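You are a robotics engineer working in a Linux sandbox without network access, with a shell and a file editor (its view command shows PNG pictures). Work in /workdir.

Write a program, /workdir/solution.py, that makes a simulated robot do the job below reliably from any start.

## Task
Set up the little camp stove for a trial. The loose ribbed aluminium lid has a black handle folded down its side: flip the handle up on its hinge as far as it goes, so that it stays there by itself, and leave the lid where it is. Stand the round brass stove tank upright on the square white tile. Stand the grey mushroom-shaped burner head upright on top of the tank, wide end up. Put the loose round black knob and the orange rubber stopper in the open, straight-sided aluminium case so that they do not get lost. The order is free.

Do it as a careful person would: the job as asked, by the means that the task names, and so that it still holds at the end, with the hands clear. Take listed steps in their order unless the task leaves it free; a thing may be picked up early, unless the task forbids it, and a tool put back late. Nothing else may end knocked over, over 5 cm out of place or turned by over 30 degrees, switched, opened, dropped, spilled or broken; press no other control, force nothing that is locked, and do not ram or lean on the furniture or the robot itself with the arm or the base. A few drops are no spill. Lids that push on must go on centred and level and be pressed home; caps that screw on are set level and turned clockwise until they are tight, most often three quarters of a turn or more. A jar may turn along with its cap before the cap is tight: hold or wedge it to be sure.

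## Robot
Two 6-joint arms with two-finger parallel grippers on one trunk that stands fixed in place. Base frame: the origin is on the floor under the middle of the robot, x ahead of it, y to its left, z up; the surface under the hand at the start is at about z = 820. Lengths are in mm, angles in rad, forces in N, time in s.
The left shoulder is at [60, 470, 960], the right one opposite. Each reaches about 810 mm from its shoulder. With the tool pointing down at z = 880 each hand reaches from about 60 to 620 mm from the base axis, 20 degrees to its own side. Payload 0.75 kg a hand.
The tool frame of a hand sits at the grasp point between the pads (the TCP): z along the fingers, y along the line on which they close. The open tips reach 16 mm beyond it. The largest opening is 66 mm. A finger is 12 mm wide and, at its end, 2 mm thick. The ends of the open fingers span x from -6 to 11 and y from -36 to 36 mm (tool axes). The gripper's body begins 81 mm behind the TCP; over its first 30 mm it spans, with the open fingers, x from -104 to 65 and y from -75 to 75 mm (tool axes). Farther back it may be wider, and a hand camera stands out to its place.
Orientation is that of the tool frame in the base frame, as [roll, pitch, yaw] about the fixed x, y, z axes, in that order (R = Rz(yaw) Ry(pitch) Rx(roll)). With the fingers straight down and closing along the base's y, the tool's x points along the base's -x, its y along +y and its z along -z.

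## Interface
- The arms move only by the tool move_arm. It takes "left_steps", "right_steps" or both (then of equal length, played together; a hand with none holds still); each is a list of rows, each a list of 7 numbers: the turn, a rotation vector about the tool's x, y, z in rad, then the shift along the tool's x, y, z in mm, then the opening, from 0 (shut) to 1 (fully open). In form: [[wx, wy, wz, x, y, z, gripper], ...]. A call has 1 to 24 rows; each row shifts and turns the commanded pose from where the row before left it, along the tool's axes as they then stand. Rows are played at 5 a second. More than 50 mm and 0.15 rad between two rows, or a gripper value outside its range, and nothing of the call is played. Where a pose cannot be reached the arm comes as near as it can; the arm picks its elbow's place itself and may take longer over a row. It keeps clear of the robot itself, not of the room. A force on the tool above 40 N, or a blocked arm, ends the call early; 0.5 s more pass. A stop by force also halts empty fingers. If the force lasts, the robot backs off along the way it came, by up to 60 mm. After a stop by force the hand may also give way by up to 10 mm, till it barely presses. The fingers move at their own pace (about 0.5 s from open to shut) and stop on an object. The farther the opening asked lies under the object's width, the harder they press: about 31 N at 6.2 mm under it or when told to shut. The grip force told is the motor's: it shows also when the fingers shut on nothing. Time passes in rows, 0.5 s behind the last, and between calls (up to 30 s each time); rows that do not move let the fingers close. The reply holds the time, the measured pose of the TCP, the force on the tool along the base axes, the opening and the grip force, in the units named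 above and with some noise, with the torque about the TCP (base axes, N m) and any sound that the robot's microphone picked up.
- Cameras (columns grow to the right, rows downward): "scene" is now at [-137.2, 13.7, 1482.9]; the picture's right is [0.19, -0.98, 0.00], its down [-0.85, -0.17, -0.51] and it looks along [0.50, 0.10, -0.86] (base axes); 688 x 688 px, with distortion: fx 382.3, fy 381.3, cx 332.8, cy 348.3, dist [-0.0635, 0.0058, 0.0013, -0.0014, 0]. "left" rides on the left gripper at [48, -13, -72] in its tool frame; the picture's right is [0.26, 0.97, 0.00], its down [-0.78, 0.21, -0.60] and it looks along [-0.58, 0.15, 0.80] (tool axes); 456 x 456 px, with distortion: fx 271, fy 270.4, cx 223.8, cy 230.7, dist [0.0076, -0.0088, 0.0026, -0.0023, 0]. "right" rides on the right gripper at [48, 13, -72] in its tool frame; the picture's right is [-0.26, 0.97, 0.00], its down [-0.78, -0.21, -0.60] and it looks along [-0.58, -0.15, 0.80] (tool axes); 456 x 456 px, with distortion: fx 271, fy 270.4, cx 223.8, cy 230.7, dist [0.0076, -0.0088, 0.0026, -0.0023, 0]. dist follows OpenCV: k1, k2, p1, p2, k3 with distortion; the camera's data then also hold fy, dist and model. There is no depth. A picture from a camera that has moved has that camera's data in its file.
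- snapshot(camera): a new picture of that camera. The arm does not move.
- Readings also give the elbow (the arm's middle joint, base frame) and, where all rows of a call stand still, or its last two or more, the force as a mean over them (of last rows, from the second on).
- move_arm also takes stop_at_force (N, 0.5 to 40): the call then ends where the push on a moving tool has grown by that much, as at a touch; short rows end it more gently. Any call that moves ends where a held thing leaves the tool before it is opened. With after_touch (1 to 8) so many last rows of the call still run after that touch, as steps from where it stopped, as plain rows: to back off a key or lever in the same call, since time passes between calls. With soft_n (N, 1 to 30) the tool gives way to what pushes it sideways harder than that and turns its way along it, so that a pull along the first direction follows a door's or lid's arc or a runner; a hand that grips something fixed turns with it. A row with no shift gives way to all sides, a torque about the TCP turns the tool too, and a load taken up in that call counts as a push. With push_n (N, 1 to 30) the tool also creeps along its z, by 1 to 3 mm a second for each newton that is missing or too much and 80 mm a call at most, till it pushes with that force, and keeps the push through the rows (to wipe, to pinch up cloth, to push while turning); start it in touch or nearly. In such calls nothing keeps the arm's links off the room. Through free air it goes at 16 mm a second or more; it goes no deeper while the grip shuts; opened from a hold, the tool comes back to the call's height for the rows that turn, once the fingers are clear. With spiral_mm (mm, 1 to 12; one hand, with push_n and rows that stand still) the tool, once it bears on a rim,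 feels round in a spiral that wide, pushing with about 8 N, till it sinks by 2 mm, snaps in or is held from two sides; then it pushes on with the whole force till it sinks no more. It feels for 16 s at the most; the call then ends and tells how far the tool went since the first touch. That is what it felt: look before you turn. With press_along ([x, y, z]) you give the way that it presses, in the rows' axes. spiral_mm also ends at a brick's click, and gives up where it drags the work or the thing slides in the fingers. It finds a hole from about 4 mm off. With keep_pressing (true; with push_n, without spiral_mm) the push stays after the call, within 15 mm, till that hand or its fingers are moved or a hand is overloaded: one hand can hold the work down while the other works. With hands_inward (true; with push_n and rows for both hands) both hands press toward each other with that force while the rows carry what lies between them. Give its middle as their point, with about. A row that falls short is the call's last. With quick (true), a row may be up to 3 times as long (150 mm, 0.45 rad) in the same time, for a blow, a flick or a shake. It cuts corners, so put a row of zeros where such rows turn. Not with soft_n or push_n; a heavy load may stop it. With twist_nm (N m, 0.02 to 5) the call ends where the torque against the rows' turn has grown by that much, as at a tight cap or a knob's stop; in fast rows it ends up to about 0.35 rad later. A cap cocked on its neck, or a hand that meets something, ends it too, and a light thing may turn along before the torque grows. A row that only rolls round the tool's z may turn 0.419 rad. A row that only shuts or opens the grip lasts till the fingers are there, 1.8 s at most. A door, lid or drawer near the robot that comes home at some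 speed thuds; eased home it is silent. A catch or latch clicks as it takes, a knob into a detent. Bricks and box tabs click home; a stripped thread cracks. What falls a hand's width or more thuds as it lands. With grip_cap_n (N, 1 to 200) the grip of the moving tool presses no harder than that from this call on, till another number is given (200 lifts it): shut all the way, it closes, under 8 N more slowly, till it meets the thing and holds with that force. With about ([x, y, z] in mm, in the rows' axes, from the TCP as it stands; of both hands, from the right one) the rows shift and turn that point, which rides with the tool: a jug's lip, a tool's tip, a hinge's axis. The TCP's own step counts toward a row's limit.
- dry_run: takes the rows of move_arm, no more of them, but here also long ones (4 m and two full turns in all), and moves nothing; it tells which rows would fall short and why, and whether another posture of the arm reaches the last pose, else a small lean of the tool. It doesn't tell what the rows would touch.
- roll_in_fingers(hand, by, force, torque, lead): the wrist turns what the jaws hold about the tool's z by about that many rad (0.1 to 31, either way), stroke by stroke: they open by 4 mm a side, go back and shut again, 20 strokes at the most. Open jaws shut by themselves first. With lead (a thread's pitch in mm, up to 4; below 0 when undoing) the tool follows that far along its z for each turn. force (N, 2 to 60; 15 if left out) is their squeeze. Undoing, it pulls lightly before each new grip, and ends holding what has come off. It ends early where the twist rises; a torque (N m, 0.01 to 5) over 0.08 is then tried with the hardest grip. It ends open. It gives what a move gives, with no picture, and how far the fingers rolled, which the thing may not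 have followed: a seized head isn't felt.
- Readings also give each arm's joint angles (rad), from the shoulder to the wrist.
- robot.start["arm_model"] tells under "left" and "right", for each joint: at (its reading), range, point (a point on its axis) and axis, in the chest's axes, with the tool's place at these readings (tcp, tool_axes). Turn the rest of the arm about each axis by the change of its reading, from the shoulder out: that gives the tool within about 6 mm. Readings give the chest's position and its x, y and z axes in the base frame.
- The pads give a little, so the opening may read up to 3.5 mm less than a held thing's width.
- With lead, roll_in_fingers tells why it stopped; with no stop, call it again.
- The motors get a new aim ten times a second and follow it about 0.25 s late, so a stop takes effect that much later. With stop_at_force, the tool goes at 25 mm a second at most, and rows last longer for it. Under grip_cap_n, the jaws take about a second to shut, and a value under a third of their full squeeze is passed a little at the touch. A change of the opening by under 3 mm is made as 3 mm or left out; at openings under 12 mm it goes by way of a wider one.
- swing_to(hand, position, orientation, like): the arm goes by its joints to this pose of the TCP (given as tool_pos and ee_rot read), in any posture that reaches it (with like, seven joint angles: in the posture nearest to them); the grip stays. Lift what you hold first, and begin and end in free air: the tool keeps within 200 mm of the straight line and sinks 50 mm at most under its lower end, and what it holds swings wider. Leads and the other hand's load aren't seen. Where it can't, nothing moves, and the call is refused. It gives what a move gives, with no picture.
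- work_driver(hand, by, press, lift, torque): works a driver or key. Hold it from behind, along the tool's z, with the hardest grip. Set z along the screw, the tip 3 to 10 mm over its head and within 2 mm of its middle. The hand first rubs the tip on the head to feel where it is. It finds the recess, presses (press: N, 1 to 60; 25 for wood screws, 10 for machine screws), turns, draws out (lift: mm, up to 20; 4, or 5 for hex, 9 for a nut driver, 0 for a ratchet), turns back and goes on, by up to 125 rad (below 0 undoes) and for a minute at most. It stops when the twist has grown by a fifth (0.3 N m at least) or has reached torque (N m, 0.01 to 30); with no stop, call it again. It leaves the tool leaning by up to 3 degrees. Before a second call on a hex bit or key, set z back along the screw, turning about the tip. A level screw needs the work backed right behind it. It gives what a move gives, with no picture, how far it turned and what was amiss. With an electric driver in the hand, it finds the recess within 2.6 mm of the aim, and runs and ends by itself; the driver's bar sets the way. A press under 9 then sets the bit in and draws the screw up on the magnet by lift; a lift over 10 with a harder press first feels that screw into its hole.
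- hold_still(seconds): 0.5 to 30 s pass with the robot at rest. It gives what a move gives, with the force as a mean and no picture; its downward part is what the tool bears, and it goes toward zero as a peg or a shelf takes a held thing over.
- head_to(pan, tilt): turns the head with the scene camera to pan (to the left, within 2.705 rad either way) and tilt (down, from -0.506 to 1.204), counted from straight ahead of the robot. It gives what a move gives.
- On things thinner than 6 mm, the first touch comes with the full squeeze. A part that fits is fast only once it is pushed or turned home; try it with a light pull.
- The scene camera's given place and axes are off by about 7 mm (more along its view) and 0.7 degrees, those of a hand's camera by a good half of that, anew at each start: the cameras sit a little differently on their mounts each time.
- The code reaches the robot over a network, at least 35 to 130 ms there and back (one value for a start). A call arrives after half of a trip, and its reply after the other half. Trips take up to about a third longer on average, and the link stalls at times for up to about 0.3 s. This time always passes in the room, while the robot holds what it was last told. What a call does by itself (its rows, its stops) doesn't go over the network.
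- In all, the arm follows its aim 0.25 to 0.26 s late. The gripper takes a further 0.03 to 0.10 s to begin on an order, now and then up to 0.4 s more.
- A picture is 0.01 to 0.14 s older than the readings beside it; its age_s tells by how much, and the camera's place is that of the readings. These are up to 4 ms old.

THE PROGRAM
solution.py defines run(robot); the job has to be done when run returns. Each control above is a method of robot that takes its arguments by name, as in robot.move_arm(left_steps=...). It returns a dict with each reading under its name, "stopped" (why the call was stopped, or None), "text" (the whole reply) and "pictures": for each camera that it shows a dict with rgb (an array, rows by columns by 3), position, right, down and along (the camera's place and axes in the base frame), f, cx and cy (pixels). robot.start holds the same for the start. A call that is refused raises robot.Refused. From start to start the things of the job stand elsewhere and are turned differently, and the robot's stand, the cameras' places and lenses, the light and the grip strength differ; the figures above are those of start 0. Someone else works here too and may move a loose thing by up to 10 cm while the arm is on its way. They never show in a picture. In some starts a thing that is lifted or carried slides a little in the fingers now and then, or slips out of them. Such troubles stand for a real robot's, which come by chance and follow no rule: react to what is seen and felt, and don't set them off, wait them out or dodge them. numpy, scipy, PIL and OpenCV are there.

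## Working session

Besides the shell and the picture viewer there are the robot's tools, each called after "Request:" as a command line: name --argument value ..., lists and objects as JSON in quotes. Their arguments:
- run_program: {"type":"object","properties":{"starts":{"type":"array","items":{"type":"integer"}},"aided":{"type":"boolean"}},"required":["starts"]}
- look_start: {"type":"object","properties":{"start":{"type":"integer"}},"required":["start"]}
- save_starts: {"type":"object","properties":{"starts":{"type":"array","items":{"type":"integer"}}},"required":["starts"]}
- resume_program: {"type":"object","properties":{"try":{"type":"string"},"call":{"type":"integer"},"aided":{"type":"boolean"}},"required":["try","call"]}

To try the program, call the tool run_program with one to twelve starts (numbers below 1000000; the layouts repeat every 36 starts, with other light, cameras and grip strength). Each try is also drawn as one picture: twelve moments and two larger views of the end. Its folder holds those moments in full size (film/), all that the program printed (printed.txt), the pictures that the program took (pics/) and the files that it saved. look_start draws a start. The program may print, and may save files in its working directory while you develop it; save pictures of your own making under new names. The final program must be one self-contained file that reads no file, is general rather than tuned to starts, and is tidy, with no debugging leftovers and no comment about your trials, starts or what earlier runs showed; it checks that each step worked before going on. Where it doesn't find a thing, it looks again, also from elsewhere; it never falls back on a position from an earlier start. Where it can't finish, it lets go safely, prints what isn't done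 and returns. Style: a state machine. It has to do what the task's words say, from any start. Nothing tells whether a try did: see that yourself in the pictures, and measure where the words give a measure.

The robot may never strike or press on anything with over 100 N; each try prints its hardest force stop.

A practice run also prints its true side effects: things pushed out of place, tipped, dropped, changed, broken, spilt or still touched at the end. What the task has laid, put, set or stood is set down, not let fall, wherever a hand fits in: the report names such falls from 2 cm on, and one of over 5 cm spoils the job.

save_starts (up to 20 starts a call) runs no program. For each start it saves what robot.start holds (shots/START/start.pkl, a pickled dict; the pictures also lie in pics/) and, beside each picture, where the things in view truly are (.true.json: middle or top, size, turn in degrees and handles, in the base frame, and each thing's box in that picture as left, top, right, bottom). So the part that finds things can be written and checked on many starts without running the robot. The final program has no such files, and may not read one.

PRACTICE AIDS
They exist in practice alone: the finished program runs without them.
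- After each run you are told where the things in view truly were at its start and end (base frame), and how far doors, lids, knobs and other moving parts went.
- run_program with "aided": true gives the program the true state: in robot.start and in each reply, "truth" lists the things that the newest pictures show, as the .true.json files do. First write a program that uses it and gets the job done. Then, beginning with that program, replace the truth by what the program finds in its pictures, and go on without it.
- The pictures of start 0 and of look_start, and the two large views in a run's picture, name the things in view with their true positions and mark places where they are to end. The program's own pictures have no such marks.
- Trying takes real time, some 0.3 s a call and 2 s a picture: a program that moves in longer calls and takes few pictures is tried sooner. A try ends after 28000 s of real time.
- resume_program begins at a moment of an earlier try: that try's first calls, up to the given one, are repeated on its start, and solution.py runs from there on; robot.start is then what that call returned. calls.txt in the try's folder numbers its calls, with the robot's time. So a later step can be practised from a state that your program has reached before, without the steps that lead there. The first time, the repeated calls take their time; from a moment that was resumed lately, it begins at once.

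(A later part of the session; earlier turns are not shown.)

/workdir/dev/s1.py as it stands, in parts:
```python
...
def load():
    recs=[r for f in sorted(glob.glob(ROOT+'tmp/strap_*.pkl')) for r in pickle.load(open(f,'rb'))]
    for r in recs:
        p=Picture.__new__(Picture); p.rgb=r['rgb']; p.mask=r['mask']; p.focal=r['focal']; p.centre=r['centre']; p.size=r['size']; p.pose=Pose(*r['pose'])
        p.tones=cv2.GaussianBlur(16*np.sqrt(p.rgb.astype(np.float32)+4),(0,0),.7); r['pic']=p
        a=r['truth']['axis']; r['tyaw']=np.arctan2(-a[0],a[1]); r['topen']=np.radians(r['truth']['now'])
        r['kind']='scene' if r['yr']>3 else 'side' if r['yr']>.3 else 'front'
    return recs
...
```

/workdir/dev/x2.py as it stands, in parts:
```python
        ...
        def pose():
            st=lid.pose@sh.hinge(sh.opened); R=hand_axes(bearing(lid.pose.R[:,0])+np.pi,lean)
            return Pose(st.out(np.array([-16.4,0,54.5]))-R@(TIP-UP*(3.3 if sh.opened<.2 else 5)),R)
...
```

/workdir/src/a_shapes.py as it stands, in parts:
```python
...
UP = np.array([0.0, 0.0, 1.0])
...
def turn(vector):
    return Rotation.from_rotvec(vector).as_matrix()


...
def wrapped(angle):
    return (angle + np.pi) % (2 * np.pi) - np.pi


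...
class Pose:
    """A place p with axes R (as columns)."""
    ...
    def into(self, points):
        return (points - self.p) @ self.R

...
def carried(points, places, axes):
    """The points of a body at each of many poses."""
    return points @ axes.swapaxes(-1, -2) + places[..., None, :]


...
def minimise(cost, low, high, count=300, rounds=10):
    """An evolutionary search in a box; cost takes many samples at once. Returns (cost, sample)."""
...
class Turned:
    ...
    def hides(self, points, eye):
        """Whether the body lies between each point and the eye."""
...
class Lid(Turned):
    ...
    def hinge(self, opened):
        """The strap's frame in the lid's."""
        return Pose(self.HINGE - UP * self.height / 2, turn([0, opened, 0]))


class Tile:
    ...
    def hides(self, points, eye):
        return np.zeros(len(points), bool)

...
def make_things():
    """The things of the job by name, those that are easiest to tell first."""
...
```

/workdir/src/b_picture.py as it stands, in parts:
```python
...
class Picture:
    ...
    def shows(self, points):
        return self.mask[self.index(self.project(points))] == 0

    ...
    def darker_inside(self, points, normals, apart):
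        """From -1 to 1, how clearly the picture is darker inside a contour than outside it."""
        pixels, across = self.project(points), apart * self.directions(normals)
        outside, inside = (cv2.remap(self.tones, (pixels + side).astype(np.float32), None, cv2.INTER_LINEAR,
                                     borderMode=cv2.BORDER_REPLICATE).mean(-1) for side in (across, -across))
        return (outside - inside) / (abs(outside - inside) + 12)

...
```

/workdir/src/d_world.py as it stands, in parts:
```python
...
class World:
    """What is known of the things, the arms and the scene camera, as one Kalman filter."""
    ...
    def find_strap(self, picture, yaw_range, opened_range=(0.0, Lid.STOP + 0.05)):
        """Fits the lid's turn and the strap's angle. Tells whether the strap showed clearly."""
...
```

View /workdir/tmp/a.png

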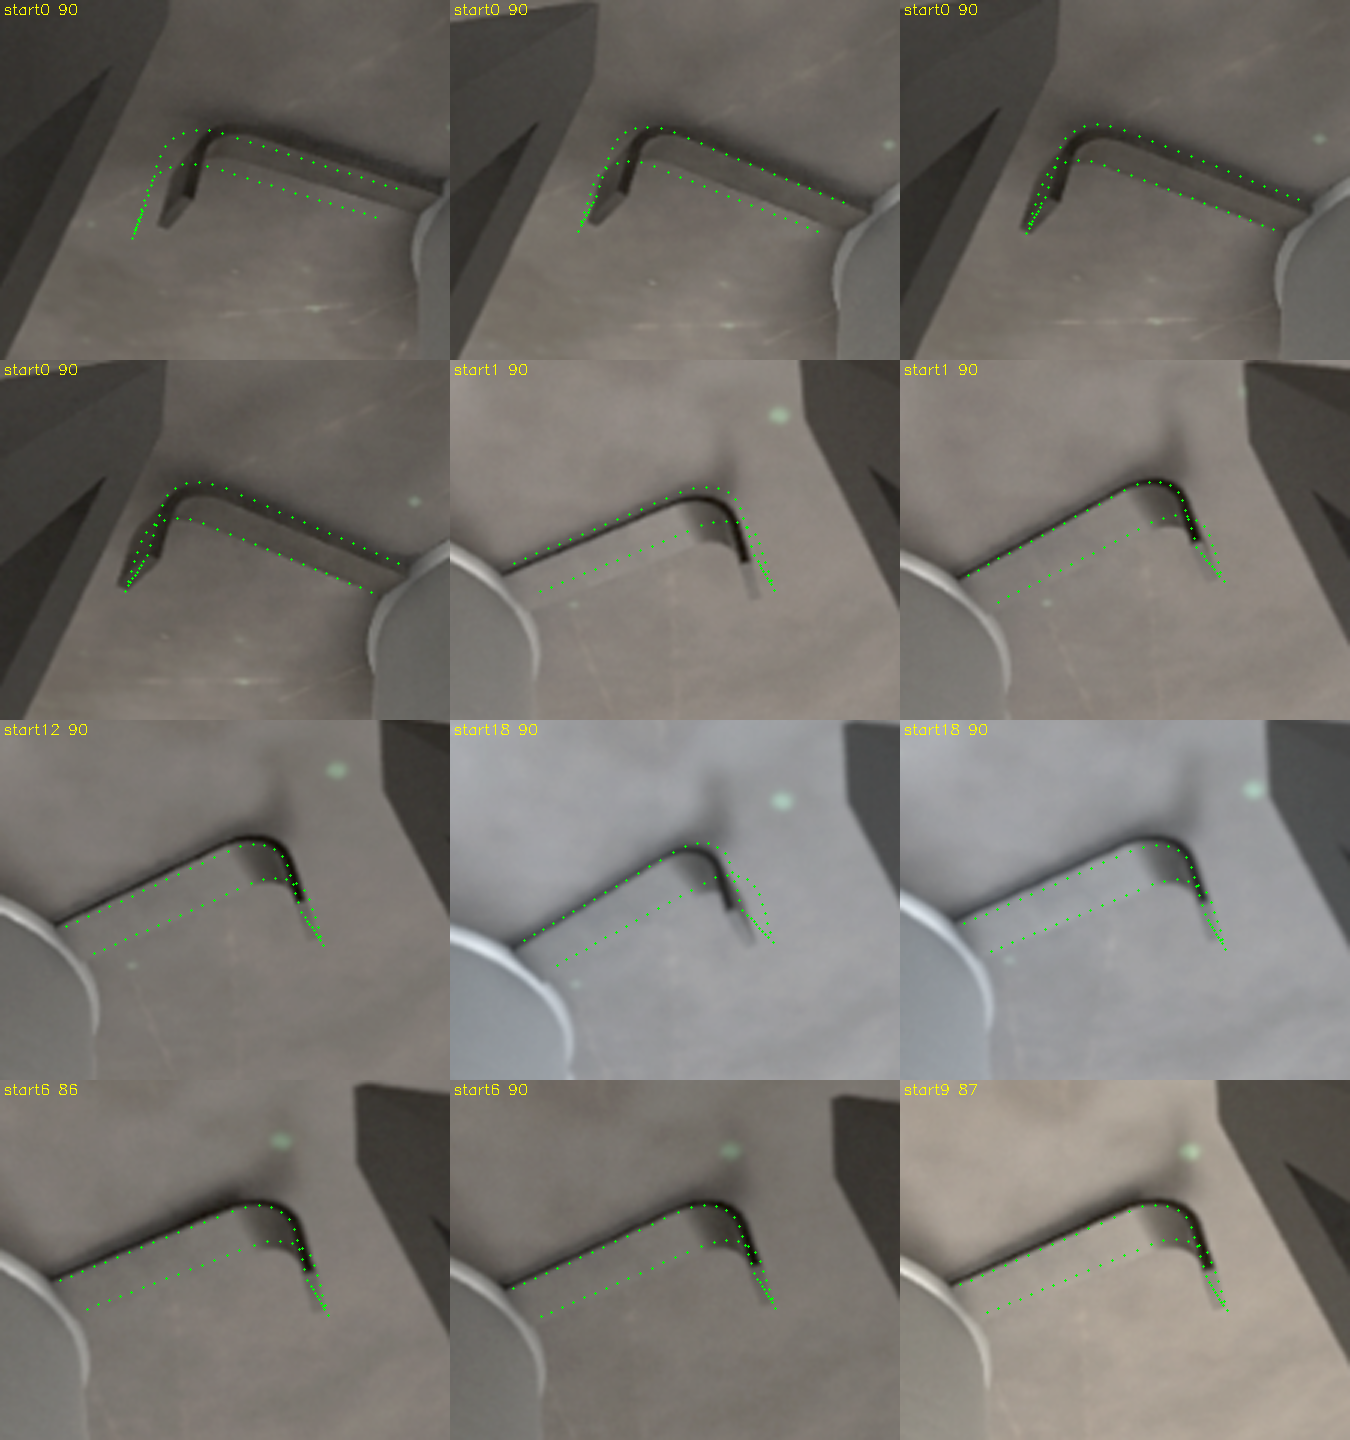

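```bash
cd /workdir/runs && awk '/APPROACH knob/{f=1} /APPROACH head/{f=0} f' 011_start18/log.txt | cut -c1-190 | sed -n '1,175p'
```

```text
#50 t=84.5 cpu=22 APPROACH knob
   plan 42.5 right case [53.9  0. ]
    #51 r at [ 283.  -170.1  926.4] miss [-0.9  4.7  3. ] ang 1.0 gap 56.0 F [-7.7, -11.8, -0.2]
    #52 r at [ 281.  -163.7  929.3] miss [ 1.  -1.7  0.1] ang 0.1 gap 56.0 F [-0.9, -0.8, -7.4]
  #53 look right: li71 ca87 st98 kn93 he86
    #54 r at [ 284.9 -163.4  884. ] miss [-1.3 -1.5  0.4] ang 0.5 gap 56.0 F [-0.2, 0.7, 5.9]
  #55 look right: ca88 st99 kn96 he100
    #56 r at [ 286.2 -163.1  862.5] miss [-3.  -2.  -2.1] ang 0.5 gap 56.0 F [2.0, 2.9, 6.7]
    #57 r at [ 284.1 -165.7  859.6] miss [-0.9  0.7  0.8] ang 0.4 gap 56.0 F [9.3, 10.3, -3.9]
    #58 r at [ 282.9 -165.7  860. ] miss [0.3 0.6 0.4] ang 0.4 gap 56.0 F [10.0, 13.4, -4.0]
  #59 look right: ca92 st100 kn93
#59 t=100.0 cpu=24 GRASP knob
    #60 r at [ 283.2 -165.5  845.1] miss [0.3 0.5 0.9] ang 0.3 gap 56.0 F [1.1, 2.9, 6.9]
    open 0.0 -> 36.0
    #62 r at [ 281.9 -167.7  856. ] miss [1.9 2.1 3.9] ang 0.6 gap 36.0 F [0.3, -1.3, -11.0]
    #63 r at [ 283.2 -165.3  860. ] miss [ 0.7 -0.3 -0.1] ang 0.0 gap 36.0 F [-0.9, -0.5, -9.1]
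  #64 look right: ca90 st100 grip [ 3.1  0.2 15.4] tilt 5.9 sup 0.99
#64 t=105.4 cpu=24 CARRY knob
    #65 r at [ 283.8 -164.8  870.4] miss [-1.1 -0.6 -0. ] ang 0.2 gap 36.0 F [-0.8, -1.1, -9.6]
    #66 r at [456.9  -4.2 952.9] miss [ 1.8 -0.4  2.8] ang 0.6 gap 35.1 F [-19.0, -21.8, -5.6]
#66 t=112.2 cpu=24 LOOK_AT_LOAD knob
  #67 look right: ca94 grip [ 3.9 -0.2 16.2] tilt 24.6 sup 0.96
#67 t=112.2 cpu=25 SET_DOWN knob
    #68 r at [464.2   1.8 930.7] miss [-0.8  1.2  2.3] ang 0.5 gap 35.1 F [23.9, 25.8, 1.7]
    #69 r at [464.1   1.9 931.6] miss [-0.7  1.1  1.4] ang 0.4 gap 35.1 F [-2.9, -4.2, -9.2]
#69 t=118.1 cpu=25 LOOK_AT_LOAD knob
  #70 look right: ca97 grip [ 5.1  0.  15.6] tilt 27.4 sup 1.00
    #71 r at [466.2   5.  935.2] miss [-0.4 -1.1 -2.5] ang 0.4 gap 35.1 F [-23.0, -25.0, -6.3]
    #72 r at [465.7   5.  933.9] miss [ 0.1 -1.1 -1.2] ang 0.4 gap 35.1 F [4.5, 7.9, 6.0]
#72 t=120.4 cpu=25 LOOK_AT_LOAD knob
  #73 look right: ca98 grip [ 5.3  0.1 15.4] tilt 26.2 sup 1.00
    #74 r at [472.   10.7 904.6] miss [ 0.3 -1.9 -3.7] ang 0.4 gap 35.1 F [-11.6, -12.5, 0.0]
    #75 r at [472.8   9.5 899. ] miss [-0.5 -0.7  1.9] ang 0.4 gap 35.1 F [-9.5, -10.3, 1.2]
    #76 r at [473.4   9.1 901.7] miss [-1.1 -0.3 -0.8] ang 0.1 gap 35.1 F [20.2, 22.6, -1.8]
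#76 t=124.6 cpu=26 LOOK_AT_LOAD knob
  #77 look right: ca92 grip [ 5.2  0.  15.4] tilt 25.0 sup 1.00
    #78 r at [474.    9.2 881.4] miss [0.2 2.6 2.4] ang 0.4 gap 35.1 F [-22.1, -26.0, -2.9]
    #79 r at [474.1   9.7 882.3] miss [0.1 2.1 1.6] ang 0.2 gap 35.1 F [-16.4, -17.9, -0.2]
    #80 r at [475.2  12.7 885.4] miss [-1.  -0.9 -1.5] ang 0.5 gap 35.1 F [-23.5, -26.8, -4.1]
#80 t=128.2 cpu=26 LOOK_AT_LOAD knob
  #81 look right: ca96 grip [ 5.2  0.1 15.3] tilt 24.6 sup 0.96
    #82 r at [475.1  15.3 875.1] miss [ 1.2 -0.7 -2.7] ang 0.3 gap 35.1 F [-10.3, -11.9, 1.4]
    #83 r at [476.3  16.8 872.9] miss [ 0.  -2.2 -0.5] ang 0.4 gap 35.1 F [-24.6, -26.2, -2.6]
    #84 r at [477.7  15.2 873.3] miss [-1.4 -0.6 -0.9] ang 0.4 gap 35.1 F [-0.9, -1.4, -7.8]
#84 t=131.9 cpu=26 RELEASE knob
   settings [ 8.9 16.8 16.6] [-27.   22.9   9.4] thing [476.   17.4 857.4] true [483.0, 13.0, 857.0]
   TROUBLE Trouble('the right arm stopped: stopped in row 3 (right hand): the force on the tool passed its limit at 40 N (the readings are from after the stop); the commanded pose is now the
#85 t=133.5 cpu=26 RECOVER knob
    #87 r at [473.3   9.  892.2] miss [0.8 0.2 6. ] ang 0.3 gap 38.9 F [19.2, 22.9, -2.2]
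    #88 r at [462.4  -4.5 931.9] miss [2.1 1.5 2.8] ang 0.7 gap 38.9 F [16.1, 17.4, -1.8]
#88 t=137.9 cpu=26 SURVEY knob
    #89 r at [460.4  -7.7 943.9] miss [2.  3.2 8. ] ang 1.2 gap 66.1 F [-8.6, -9.3, -8.7]
    #90 r at [463.4  -4.1 956.1] miss [-1.  -0.3 -4.2] ang 0.6 gap 66.1 F [-19.8, -21.9, -7.0]
    #92 r at [ 239.8 -431.9 1061.2] miss [ 0.2  1.9 -1.2] ang 2.1 gap 66.1 F [6.2, 2.3, 0.7]
  #93 look scene: ti100 ta100 li99 ca92 st100 kn100 he87
    strap True open 0.0 yaw -167.7 score 0.63 true -0.0 -167.3 [440.0, -200.0, 849.0]
#93 t=146.0 cpu=28 CHOOSE knob
   est  ti[341.9 187.9 823. ] ta[344.8 187.2 859. ] li[ 434.  -195.4  848.4] ca[472.9   4.7 857.6] st[362.9  -5.8 832.8] kn[474.3  16.1 833. ] he[333.6  85.7 845. ]
   true ti[351. 184. 823.] ta[353. 183. 859.] li[ 440. -200.  849.] ca[479.   0. 857.] st[370.  -9. 833.] kn[482.  10. 833.] he[341.  82. 845.]
#93 t=146.0 cpu=31 APPROACH stopper
   plan 13.6 left case [-57.5  17.2]
    #94 l at [349.2  20.3 922. ] miss [-1.  -2.9 11.8] ang 1.8 gap 44.9 F [-9.5, 15.1, -0.3]
    #95 l at [348.   18.6 921.7] miss [ 0.2 -1.2 12.1] ang 1.4 gap 44.9 F [11.1, -16.6, -0.3]
    #96 l at [348.4  17.3 931.8] miss [-0.2  0.   2. ] ang 0.1 gap 44.9 F [9.9, -14.7, -2.5]
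  #97 look left: li96 ca84 st99
    #98 l at [353.4   8.  891.7] miss [ 1.7 -1.6 -0.9] ang 0.2 gap 44.9 F [-3.7, 8.6, 2.1]
    #99 l at [354.7   5.9 889.7] miss [0.4 0.5 1.2] ang 0.1 gap 44.9 F [-6.1, 9.2, 2.7]
  #100 look left: li90 ca83 st99
    #101 l at [358.3  -1.5 867.9] miss [ 0.5  2.  -0. ] ang 0.2 gap 44.9 F [-9.0, 13.8, 2.3]
    #102 l at [360.7  -2.5 869.4] miss [-1.8  2.9 -1.5] ang 0.5 gap 44.9 F [11.0, -17.1, -2.8]
    #103 l at [358.5   1.8 867.3] miss [ 0.3 -1.3  0.6] ang 0.1 gap 44.9 F [12.1, -18.2, -3.8]
  #104 look left: li91 ca79 st96
#104 t=165.1 cpu=32 GRASP stopper
    #105 l at [362.5  -3.6 845.7] miss [-0.4 -1.2  2. ] ang 0.4 gap 44.9 F [-8.8, 14.3, 2.7]
    #106 l at [361.2  -4.8 846. ] miss [0.9 0.1 1.7] ang 0.4 gap 44.9 F [7.0, -8.8, -5.4]
    #107 l at [360.5  -6.9 848.3] miss [ 1.7  2.2 -0.7] ang 0.4 gap 44.9 F [11.7, -18.2, -5.0]
    #108 l at [361.   -6.6 848.7] miss [ 1.2  1.9 -1.1] ang 0.3 gap 44.9 F [10.9, -18.7, -5.2]
    open 0.0 -> 21.2
    #110 l at [361.1  -5.7 861.8] miss [ 0.6 -0.2  2.3] ang 0.1 gap 21.2 F [-0.4, -0.6, -9.0]
  #111 look left: li80 grip [ 3.6  0.3 16.7] tilt 0.4 sup 0.75
#111 t=172.6 cpu=32 CARRY stopper
    #112 l at [361.4  -3.4 943.3] miss [ 0.6 -1.8 -1.6] ang 0.1 gap 21.2 F [0.6, 0.2, -9.7]
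    #113 l at [461.   20.4 949.8] miss [ 2.3  2.4 -0.7] ang 0.6 gap 21.2 F [-8.2, 6.7, -0.1]
#113 t=177.9 cpu=33 LOOK_AT_LOAD stopper
  #114 look left: li65 ca97 kn70 grip [ 2.8  0.4 17.7] tilt 12.5 sup 0.77
#114 t=177.9 cpu=33 SET_DOWN stopper
    #115 l at [471.2   7.7 926.9] miss [-1.   0.1 -2.2] ang 0.2 gap 21.2 F [-9.6, 12.0, 0.0]
    #116 l at [471.6   6.2 927.5] miss [-1.4  1.6 -2.8] ang 0.5 gap 21.2 F [5.0, -4.1, -0.8]
    #117 l at [469.7   7.3 922.7] miss [0.5 0.5 2. ] ang 0.4 gap 21.2 F [20.3, -20.7, 0.9]
#117 t=182.6 cpu=34 LOOK_AT_LOAD stopper
  #118 look left: li67 ca96 kn71 grip [ 2.8  0.5 18. ] tilt 5.7 sup 0.75
    #119 l at [479.8  -2.9 894.3] miss [-0.9 -1.  -1.2] ang 0.1 gap 21.2 F [-16.0, 19.5, -2.5]
    #120 l at [477.9  -4.1 892.6] miss [1.  0.2 0.5] ang 0.1 gap 21.2 F [2.3, -2.0, 5.4]
#120 t=185.6 cpu=34 LOOK_AT_LOAD stopper
  #121 look left: ca98 kn68 grip [ 3.1  0.4 17.4] tilt 6.2 sup 0.90
    #122 l at [483.2 -11.8 876.1] miss [0.5 1.3 0.2] ang 0.4 gap 21.2 F [-18.4, 23.0, -1.3]
    #123 l at [482.5 -12.7 878.8] miss [ 1.2  2.3 -2.5] ang 0.2 gap 21.2 F [-3.1, 3.8, -7.3]
    #124 l at [483.  -11.5 873.8] miss [0.8 1.1 2.5] ang 0.6 gap 21.2 F [22.8, -26.1, -2.8]
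#124 t=189.1 cpu=34 LOOK_AT_LOAD stopper
  #125 look left: ca100 kn78 grip [ 3.2  0.3 17.2] tilt 5.1 sup 0.82
    #126 l at [488.7 -14.2 871.9] miss [-1.7  0.3 -6.9] ang 1.0 gap 21.2 F [-17.5, 19.2, 1.7]
    #127 l at [489.2 -15.3 871.3] miss [-2.3  1.3 -6.4] ang 0.8 gap 21.2 F [-16.8, 19.6, 3.8]
    #128 l at [489.3 -15.6 871. ] miss [-2.4  1.6 -6.1] ang 0.8 gap 21.2 F [6.6, -6.2, 11.9]
   TROUBLE Trouble('the stopper does not come down to its place')
#128 t=193.7 cpu=34 RECOVER stopper
    #130 l at [481.6  -9.  864.6] miss [ 3.1 -2.   3.6] ang 0.6 gap 21.2 F [22.9, -24.6, -1.9]
    #131 l at [468.6   4.6 910.8] miss [ 0.8 -0.1  0.3] ang 0.0 gap 21.2 F [17.9, -21.5, -2.3]
  #132 look left: ca93 kn36 ; kn63 grip [ 3.3  0.3 17. ] tilt 3.8 sup 0.88
  #133 look scene: ti100 ta100 li98 ca99 kn100 he79
#133 t=197.5 cpu=36 CARRY stopper
    #134 l at [467.6   5.2 935.1] miss [ 2.4 -0.4  5.9] ang 0.9 gap 21.2 F [0.9, -0.5, -7.7]
    #135 l at [462.3  17.  951.2] miss [ 0.2 -1.1 -1.5] ang 0.5 gap 21.2 F [18.7, -20.5, 0.9]
#135 t=201.7 cpu=36 LOOK_AT_LOAD stopper
  #136 look left: li77 ca98 kn98 grip [ 3.5  0.2 16.4] tilt 6.3 sup 0.74
#136 t=201.7 cpu=36 SET_DOWN stopper
    #137 l at [468.8   7.9 927.5] miss [-0.   0.7 -2.5] ang 0.6 gap 21.2 F [-15.2, 19.6, -3.5]
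    #138 l at [469.2   8.  925.3] miss [-0.4  0.5 -0.3] ang 0.1 gap 21.2 F [0.4, -2.1, 4.5]
#138 t=205.2 cpu=37 LOOK_AT_LOAD stopper
  #139 look left: ca95 kn96 grip [ 3.1  0.3 17.1] tilt 3.4 sup 0.81
    #140 l at [475.7   1.7 893.4] miss [ 2.1  0.9 -0.9] ang 0.4 gap 21.2 F [2.4, -2.5, 5.4]
    #141 l at [476.9   2.9 890.8] miss [ 0.9 -0.2  1.7] ang 0.4 gap 21.2 F [5.8, -8.0, -0.1]
    #142 l at [477.6   2.8 891.2] miss [ 0.2 -0.2  1.3] ang 0.3 gap 21.2 F [-6.4, 6.8, -6.2]
#142 t=209.4 cpu=37 LOOK_AT_LOAD stopper
  #143 look left: ca87 kn96 grip [ 3.2  0.3 17. ] tilt 6.4 sup 0.85
    #144 l at [485.1  -2.9 871.9] miss [-1.1  0.1  4.4] ang 0.2 gap 21.2 F [-15.9, 18.6, 1.7]
    #145 l at [483.5  -0.8 872.1] miss [ 0.5 -2.   4.2] ang 0.8 gap 21.2 F [17.0, -19.3, -3.4]
    #146 l at [483.4  -1.1 872.5] miss [ 0.6 -1.7  3.8] ang 0.7 gap 21.2 F [3.2, -3.7, -7.2]
#146 t=213.1 cpu=37 LOOK_AT_LOAD stopper
  #147 look left: kn95 grip [ 3.4  0.2 16.7] tilt 7.1 sup 0.87
   TROUBLE Trouble('the case is not seen')
   TROUBLE Trouble('the case is not seen')
#147 t=213.1 cpu=37 RECOVER stopper
    #149 l at [480.    0.5 881.3] miss [0.1 0.4 0.6] ang 0.2 gap 21.2 F [19.4, -20.2, -3.0]
    #150 l at [463.7  11.6 929.7] miss [-0.4  1.  -2.9] ang 0.3 gap 21.2 F [16.0, -18.7, -0.8]
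  #151 look left: ca98 kn95 grip [ 3.2  0.3 16.8] tilt 5.3 sup 0.84
  #152 look scene: ti100 ta100 li97 ca100 he77
#152 t=217.2 cpu=38 CARRY stopper
    #153 l at [463.4  13.  939.9] miss [ 1.2 -0.6  0.9] ang 0.7 gap 21.2 F [1.1, -0.3, -8.8]
    #154 l at [460.4  13.4 952.8] miss [ 0.3  1.9 -4.2] ang 0.7 gap 21.2 F [9.1, -10.4, -3.9]
    #155 l at [459.1  16.6 945.7] miss [ 1.6 -1.3  2.9] ang 0.3 gap 21.2 F [-3.2, 3.2, 2.4]
#155 t=221.3 cpu=38 LOOK_AT_LOAD stopper
  #156 look left: li80 ca98 kn92 grip [ 3.1  0.3 16.9] tilt 3.4 sup 0.81
#156 t=221.3 cpu=39 SET_DOWN stopper
    #157 l at [468.9   8.3 916.6] miss [ 1.3 -0.3  3.4] ang 0.8 gap 21.2 F [0.4, -0.5, 4.4]
    #158 l at [468.8   8.2 917.8] miss [ 1.4 -0.2  2.2] ang 0.4 gap 21.2 F [10.3, -11.2, -5.0]
    #159 l at [469.9   7.3 922.3] miss [ 0.3  0.8 -2.2] ang 0.4 gap 21.2 F [0.0, -0.6, -8.5]
#159 t=226.7 cpu=39 LOOK_AT_LOAD stopper
  #160 look left: li84 ca98 kn87 grip [ 3.1  0.3 17. ] tilt 15.2 sup 0.86
    #161 l at [482.5  -2.9 889.2] miss [-3.4 -0.1 -1.2] ang 0.7 gap 21.2 F [-15.6, 16.3, -0.8]
    #162 l at [479.8  -2.8 887.5] miss [-0.8 -0.2  0.6] ang 0.1 gap 21.2 F [4.8, -3.4, -0.2]
#162 t=230.0 cpu=40 LOOK_AT_LOAD stopper
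  #163 look left: ca97 kn88 grip [ 3.4  0.2 16.6] tilt 14.7 sup 0.89
    #164 l at [483.3 -11.8 878.5] miss [ 2.   2.9 -7. ] ang 0.7 gap 21.2 F [-16.6, 16.9, -1.0]
    #165 l at [485.8  -9.4 872.5] miss [-0.5  0.5 -1. ] ang 0.3 gap 21.2 F [-9.1, 9.9, 2.1]
    #166 l at [486.1  -9.7 872.2] miss [-0.8  0.8 -0.7] ang 0.4 gap 21.2 F [17.5, -17.8, -2.1]
#166 t=233.8 cpu=40 LOOK_AT_LOAD stopper
  #167 look left: ca100 kn87 grip [ 3.5  0.2 16.6] tilt 14.9 sup 0.87
    #168 l at [489.4 -12.5 861.8] miss [-1.2 -0.2 -1.5] ang 0.3 gap 21.2 F [-18.1, 20.4, 0.7]
    #169 l at [488.1 -13.2 860.3] miss [ 0.1  0.5 -0. ] ang 0.1 gap 21.2 F [-3.0, 4.7, 1.7]
#169 t=236.6 cpu=40 RELEASE stopper
   settings [ 14.6 -19.8   4.2] [ 25.1   1.5 -14.7] thing [488.6 -16.9 843.8] true [493.0, -20.0, 845.0]
    open 25.2 -> 25.2
    #171 l at [484.6 -10.3 865.9] miss [ 1.3 -0.8  0.6] ang 0.7 gap 25.2 F [23.1, -25.5, -2.3]
    open 28.7 -> 29.0
    #173 l at [480.2  -1.5 896. ] miss [-1.9  0.3 -2. ] ang 0.1 gap 29.0 F [16.4, -18.4, -3.4]
    #174 l at [469.2  16.4 947.3] miss [-0.5 -1.7  0. ] ang 0.3 gap 29.0 F [18.1, -21.5, 0.2]
    open 66.0 -> 66.1
  #176 look left: li75 ca97 st100 kn87
#176 t=246.4 cpu=41 SURVEY stopper
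    #177 l at [ 239.   430.4 1062.9] miss [ 1.  -0.4 -2.9] ang 0.8 gap 66.1 F [9.6, -4.6, 2.8]
  #178 look scene: ti100 ta100 li97 ca93 st94 kn100 he85
    strap True open 1.2 yaw -168.1 score 0.63 true -0.0 -167.3 [440.0, -200.0, 849.0]
#178 t=252.2 cpu=43 CHOOSE stopper
   est  ti[343.7 186.7 823. ] ta[347.2 186.1 859. ] li[ 435.8 -197.1  848.4] ca[474.3   3.3 857.5] st[487.3 -16.4 836.7] kn[473.2  23.7 832.9] he[335.7  84.6 845. ]
   true ti[351. 184. 823.] ta[353. 183. 859.] li[ 440. -200.  849.] ca[479.   0. 857.] st[492. -19. 837.] kn[478.  21. 833.] he[341.  82. 845.]
```

```bash
cd /workdir/dev && cat > s2.py <<'EOF'
from s1 import *
class W: pass
def est(r,yaw0,yr,orange):
    w=W(); w.things=make_things(); lid=w.things['lid']; lid.pose=Pose(r['lid'][0],turn(UP*yaw0)); res=[]
    global minimise
    m0=World.find_strap.__globals__['minimise']
    def mm(*a,**k): x=m0(*a,**k); res.append(x); return x
    World.find_strap.__globals__['minimise']=mm
    World.find_strap(w,r['pic'],yr,orange); World.find_strap.__globals__['minimise']=m0
    c,(y,o)=res[0]; return -c,np.degrees(wrapped(yaw0+y-r['tyaw'])),np.degrees(o)
for r in load():
    if r['kind']=='side' and r['topen']>.1 or r['kind']=='scene' and r['topen']>.1:
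        a=est(r,r['tyaw'],.4,(0,1.62)); b=est(r,r['tyaw'],.05,(0,1.62)); wrong=est(r,r['tyaw'],.05,(0,r['topen']-.2))
        print(r['run'],r['kind'],'true %.1f | wide %.2f %.1f %.1f | narrow %.2f %.1f %.1f | wrong %.2f %.0f'%(np.degrees(r['topen']),*a,*b,wrong[0],wrong[2]))
EOF
OMP_NUM_THREADS=1 python3 s2.py
```

```text
011_start0 side true 40.3 | wide 0.39 0.6 41.0 | narrow 0.39 0.7 40.9 | wrong 0.10 9
011_start0 side true 90.0 | wide 0.28 -8.0 80.2 | narrow 0.11 -2.9 92.8 | wrong 0.07 18
011_start0 scene true 90.0 | wide 0.49 -1.3 87.8 | narrow 0.49 -1.4 87.8 | wrong 0.32 79
011_start0 side true 90.0 | wide 0.31 -4.4 83.7 | narrow 0.28 -2.9 86.3 | wrong 0.09 10
011_start0 side true 90.0 | wide 0.32 -1.8 86.2 | narrow 0.32 -1.8 86.1 | wrong 0.15 24
011_start0 side true 89.7 | wide 0.34 -1.6 86.8 | narrow 0.34 -1.6 86.8 | wrong 0.15 23
011_start1 side true 39.8 | wide 0.45 1.7 39.9 | narrow 0.45 1.6 39.9 | wrong 0.10 22
011_start1 side true 90.0 | wide 0.35 2.5 83.3 | narrow 0.35 2.6 83.3 | wrong 0.10 21
011_start1 side true 90.0 | wide 0.37 2.1 88.3 | narrow 0.37 2.0 88.4 | wrong 0.15 30
011_start12 side true 44.1 | wide 0.44 2.3 44.0 | narrow 0.43 2.3 44.0 | wrong 0.09 19
011_start12 side true 90.0 | wide 0.36 3.0 88.9 | narrow 0.35 2.9 88.8 | wrong 0.14 27
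011_start18 side true 42.9 | wide 0.43 2.0 42.9 | narrow 0.43 2.1 43.0 | wrong 0.09 23
011_start18 side true 90.0 | wide 0.36 2.9 85.1 | narrow 0.36 2.9 85.1 | wrong 0.18 30
011_start18 side true 89.7 | wide 0.37 3.5 89.0 | narrow 0.34 2.9 89.6 | wrong 0.13 26
011_start6 side true 43.0 | wide 0.43 1.1 42.7 | narrow 0.43 1.1 42.6 | wrong 0.08 22
011_start6 side true 86.5 | wide 0.36 2.8 85.1 | narrow 0.37 2.8 85.1 | wrong 0.13 27
011_start6 side true 89.9 | wide 0.35 2.6 89.7 | narrow 0.35 2.6 89.5 | wrong 0.12 27
011_start9 side true 43.5 | wide 0.46 1.7 43.5 | narrow 0.46 1.7 43.6 | wrong 0.09 19
011_start9 side true 87.3 | wide 0.39 4.3 88.9 | narrow 0.38 2.9 86.7 | wrong 0.11 26
012_start10 side true 41.1 | wide 0.44 1.5 40.7 | narrow 0.44 1.4 40.7 | wrong 0.08 22
012_start12 side true 42.5 | wide 0.41 2.1 42.3 | narrow 0.41 2.1 42.3 | wrong 0.08 19
012_start15 side true 41.8 | wide 0.45 1.8 41.6 | narrow 0.45 1.8 41.6 | wrong 0.09 22
012_start21 side true 44.6 | wide 0.42 2.1 40.8 | narrow 0.42 2.1 40.8 | wrong 0.14 33
012_start22 side true 42.5 | wide 0.37 1.9 41.5 | narrow 0.37 1.8 41.5 | wrong 0.10 11
012_start29 side true 43.7 | wide 0.40 1.4 43.0 | narrow 0.40 1.4 43.1 | wrong 0.09 23
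```

```bash
cd /workdir/dev && cat > s3.py <<'EOF'
from s1 import *
sh=make_things()['lid'].shape
faces=np.cross(sh.tangents,sh.outwards)
def est(r,yr,orange,th,hw):
    picture=r['pic']; lp=Pose(r['lid'][0],turn(UP*r['tyaw'])); eye=picture.pose.p
    strap=sh.strap+sh.outwards*(hw-6)*(abs(sh.outwards[:,1:2])>.5)
    def cost(samples):
        yaws=turn(samples[:,:1]*UP)@lp.R; axes=yaws@turn(samples[:,1:]*[0,1,0])
        points=carried(strap,lp.p+yaws@sh.hinge(0).p,axes)
        normals=np.cross(sh.tangents@axes.swapaxes(1,2),eye-points)
        normals*=np.sign((normals*(sh.outwards@axes.swapaxes(1,2))).sum(2))[...,None]
        f=faces@axes.swapaxes(1,2); points=points+th*f*np.sign((f*normals).sum(2))[...,None]
        hidden=sh.hides(lp.into(points.reshape(-1,3)),lp.into(eye))
        shown=picture.shows(points)&~hidden.reshape(len(samples),-1)
        return -(picture.darker_inside(points,normals,1.5)*shown).sum(1)/(shown.sum(1)+15)
    c,(y,o)=minimise(cost,[-yr,orange[0]],[yr,orange[1]],count=150,rounds=6)
    return -c,np.degrees(y),np.degrees(o-r['topen'])
R=load()
for kind,lo,hi in (('side',-1,.1),('side',.5,1),('side',1.4,2),('front',-1,.1),('front',.5,1),('front',1.4,2)):
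    rs=[r for r in R if r['kind']==kind and lo<r['topen']<hi][:14]
    for th,hw in((0,6),(.9,6),(1.3,6)):
        e=np.array([est(r,.2,(max(r['topen']-.3,0),min(r['topen']+.3,1.62)) if kind=='side' else (r['topen'],)*2,th,hw) for r in rs])
        print(kind,hi,len(rs),th,hw,'score min %.2f med %.2f | yaw med %.1f mad %.1f max %.1f | open med %.1f mad %.1f'%(e[:,0].min(),np.median(e[:,0]),np.median(e[:,1]),np.median(abs(e[:,1]-np.median(e[:,1]))),abs(e[:,1]).max(),np.median(e[:,2]),np.median(abs(e[:,2]-np.median(e[:,2])))),flush=True)
EOF
OMP_NUM_THREADS=1 python3 s3.py
```

```text
side 0.1 13 0 6 score min 0.53 med 0.58 | yaw med 4.8 mad 0.8 max 6.1 | open med 0.0 mad 0.0
side 0.1 13 0.9 6 score min 0.45 med 0.52 | yaw med 7.0 mad 0.5 max 10.0 | open med 0.0 mad 0.0
side 0.1 13 1.3 6 score min 0.42 med 0.49 | yaw med 7.3 mad 0.5 max 8.8 | open med 0.0 mad 0.0
side 1 12 0 6 score min 0.37 med 0.43 | yaw med 1.7 mad 0.3 max 2.4 | open med -0.1 mad 0.2
side 1 12 0.9 6 score min 0.35 med 0.47 | yaw med 0.5 mad 0.2 max 1.3 | open med -0.6 mad 0.2
side 1 12 1.3 6 score min 0.34 med 0.48 | yaw med -0.0 mad 0.3 max 1.1 | open med -0.2 mad 0.3
side 2 12 0 6 score min 0.28 med 0.35 | yaw med 2.5 mad 0.8 max 8.0 | open med -2.3 mad 1.7
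side 2 12 0.9 6 score min 0.33 med 0.38 | yaw med 2.0 mad 0.4 max 8.1 | open med -1.0 mad 1.1
side 2 12 1.3 6 score min 0.32 med 0.36 | yaw med 1.8 mad 0.8 max 8.1 | open med -1.0 mad 2.1
front 0.1 14 0 6 score min 0.51 med 0.55 | yaw med -0.2 mad 0.3 max 1.1 | open med 0.0 mad 0.0
front 0.1 14 0.9 6 score min 0.51 med 0.56 | yaw med -0.3 mad 0.3 max 1.2 | open med 0.0 mad 0.0
front 0.1 14 1.3 6 score min 0.49 med 0.54 | yaw med -0.3 mad 0.3 max 1.3 | open med 0.0 mad 0.0
front 1 14 0 6 score min 0.12 med 0.23 | yaw med -0.4 mad 0.5 max 8.0 | open med 0.0 mad 0.0
front 1 14 0.9 6 score min 0.15 med 0.25 | yaw med -0.4 mad 0.5 max 1.3 | open med 0.0 mad 0.0
front 1 14 1.3 6 score min 0.15 med 0.27 | yaw med -0.5 mad 0.4 max 1.3 | open med 0.0 mad 0.0
front 2 10 0 6 score min 0.34 med 0.39 | yaw med -0.2 mad 0.5 max 0.8 | open med 0.0 mad 0.0
front 2 10 0.9 6 score min 0.30 med 0.37 | yaw med -0.2 mad 0.5 max 1.1 | open med 0.0 mad 0.0
front 2 10 1.3 6 score min 0.28 med 0.34 | yaw med -0.2 mad 0.4 max 1.2 | open med 0.0 mad 0.0
```

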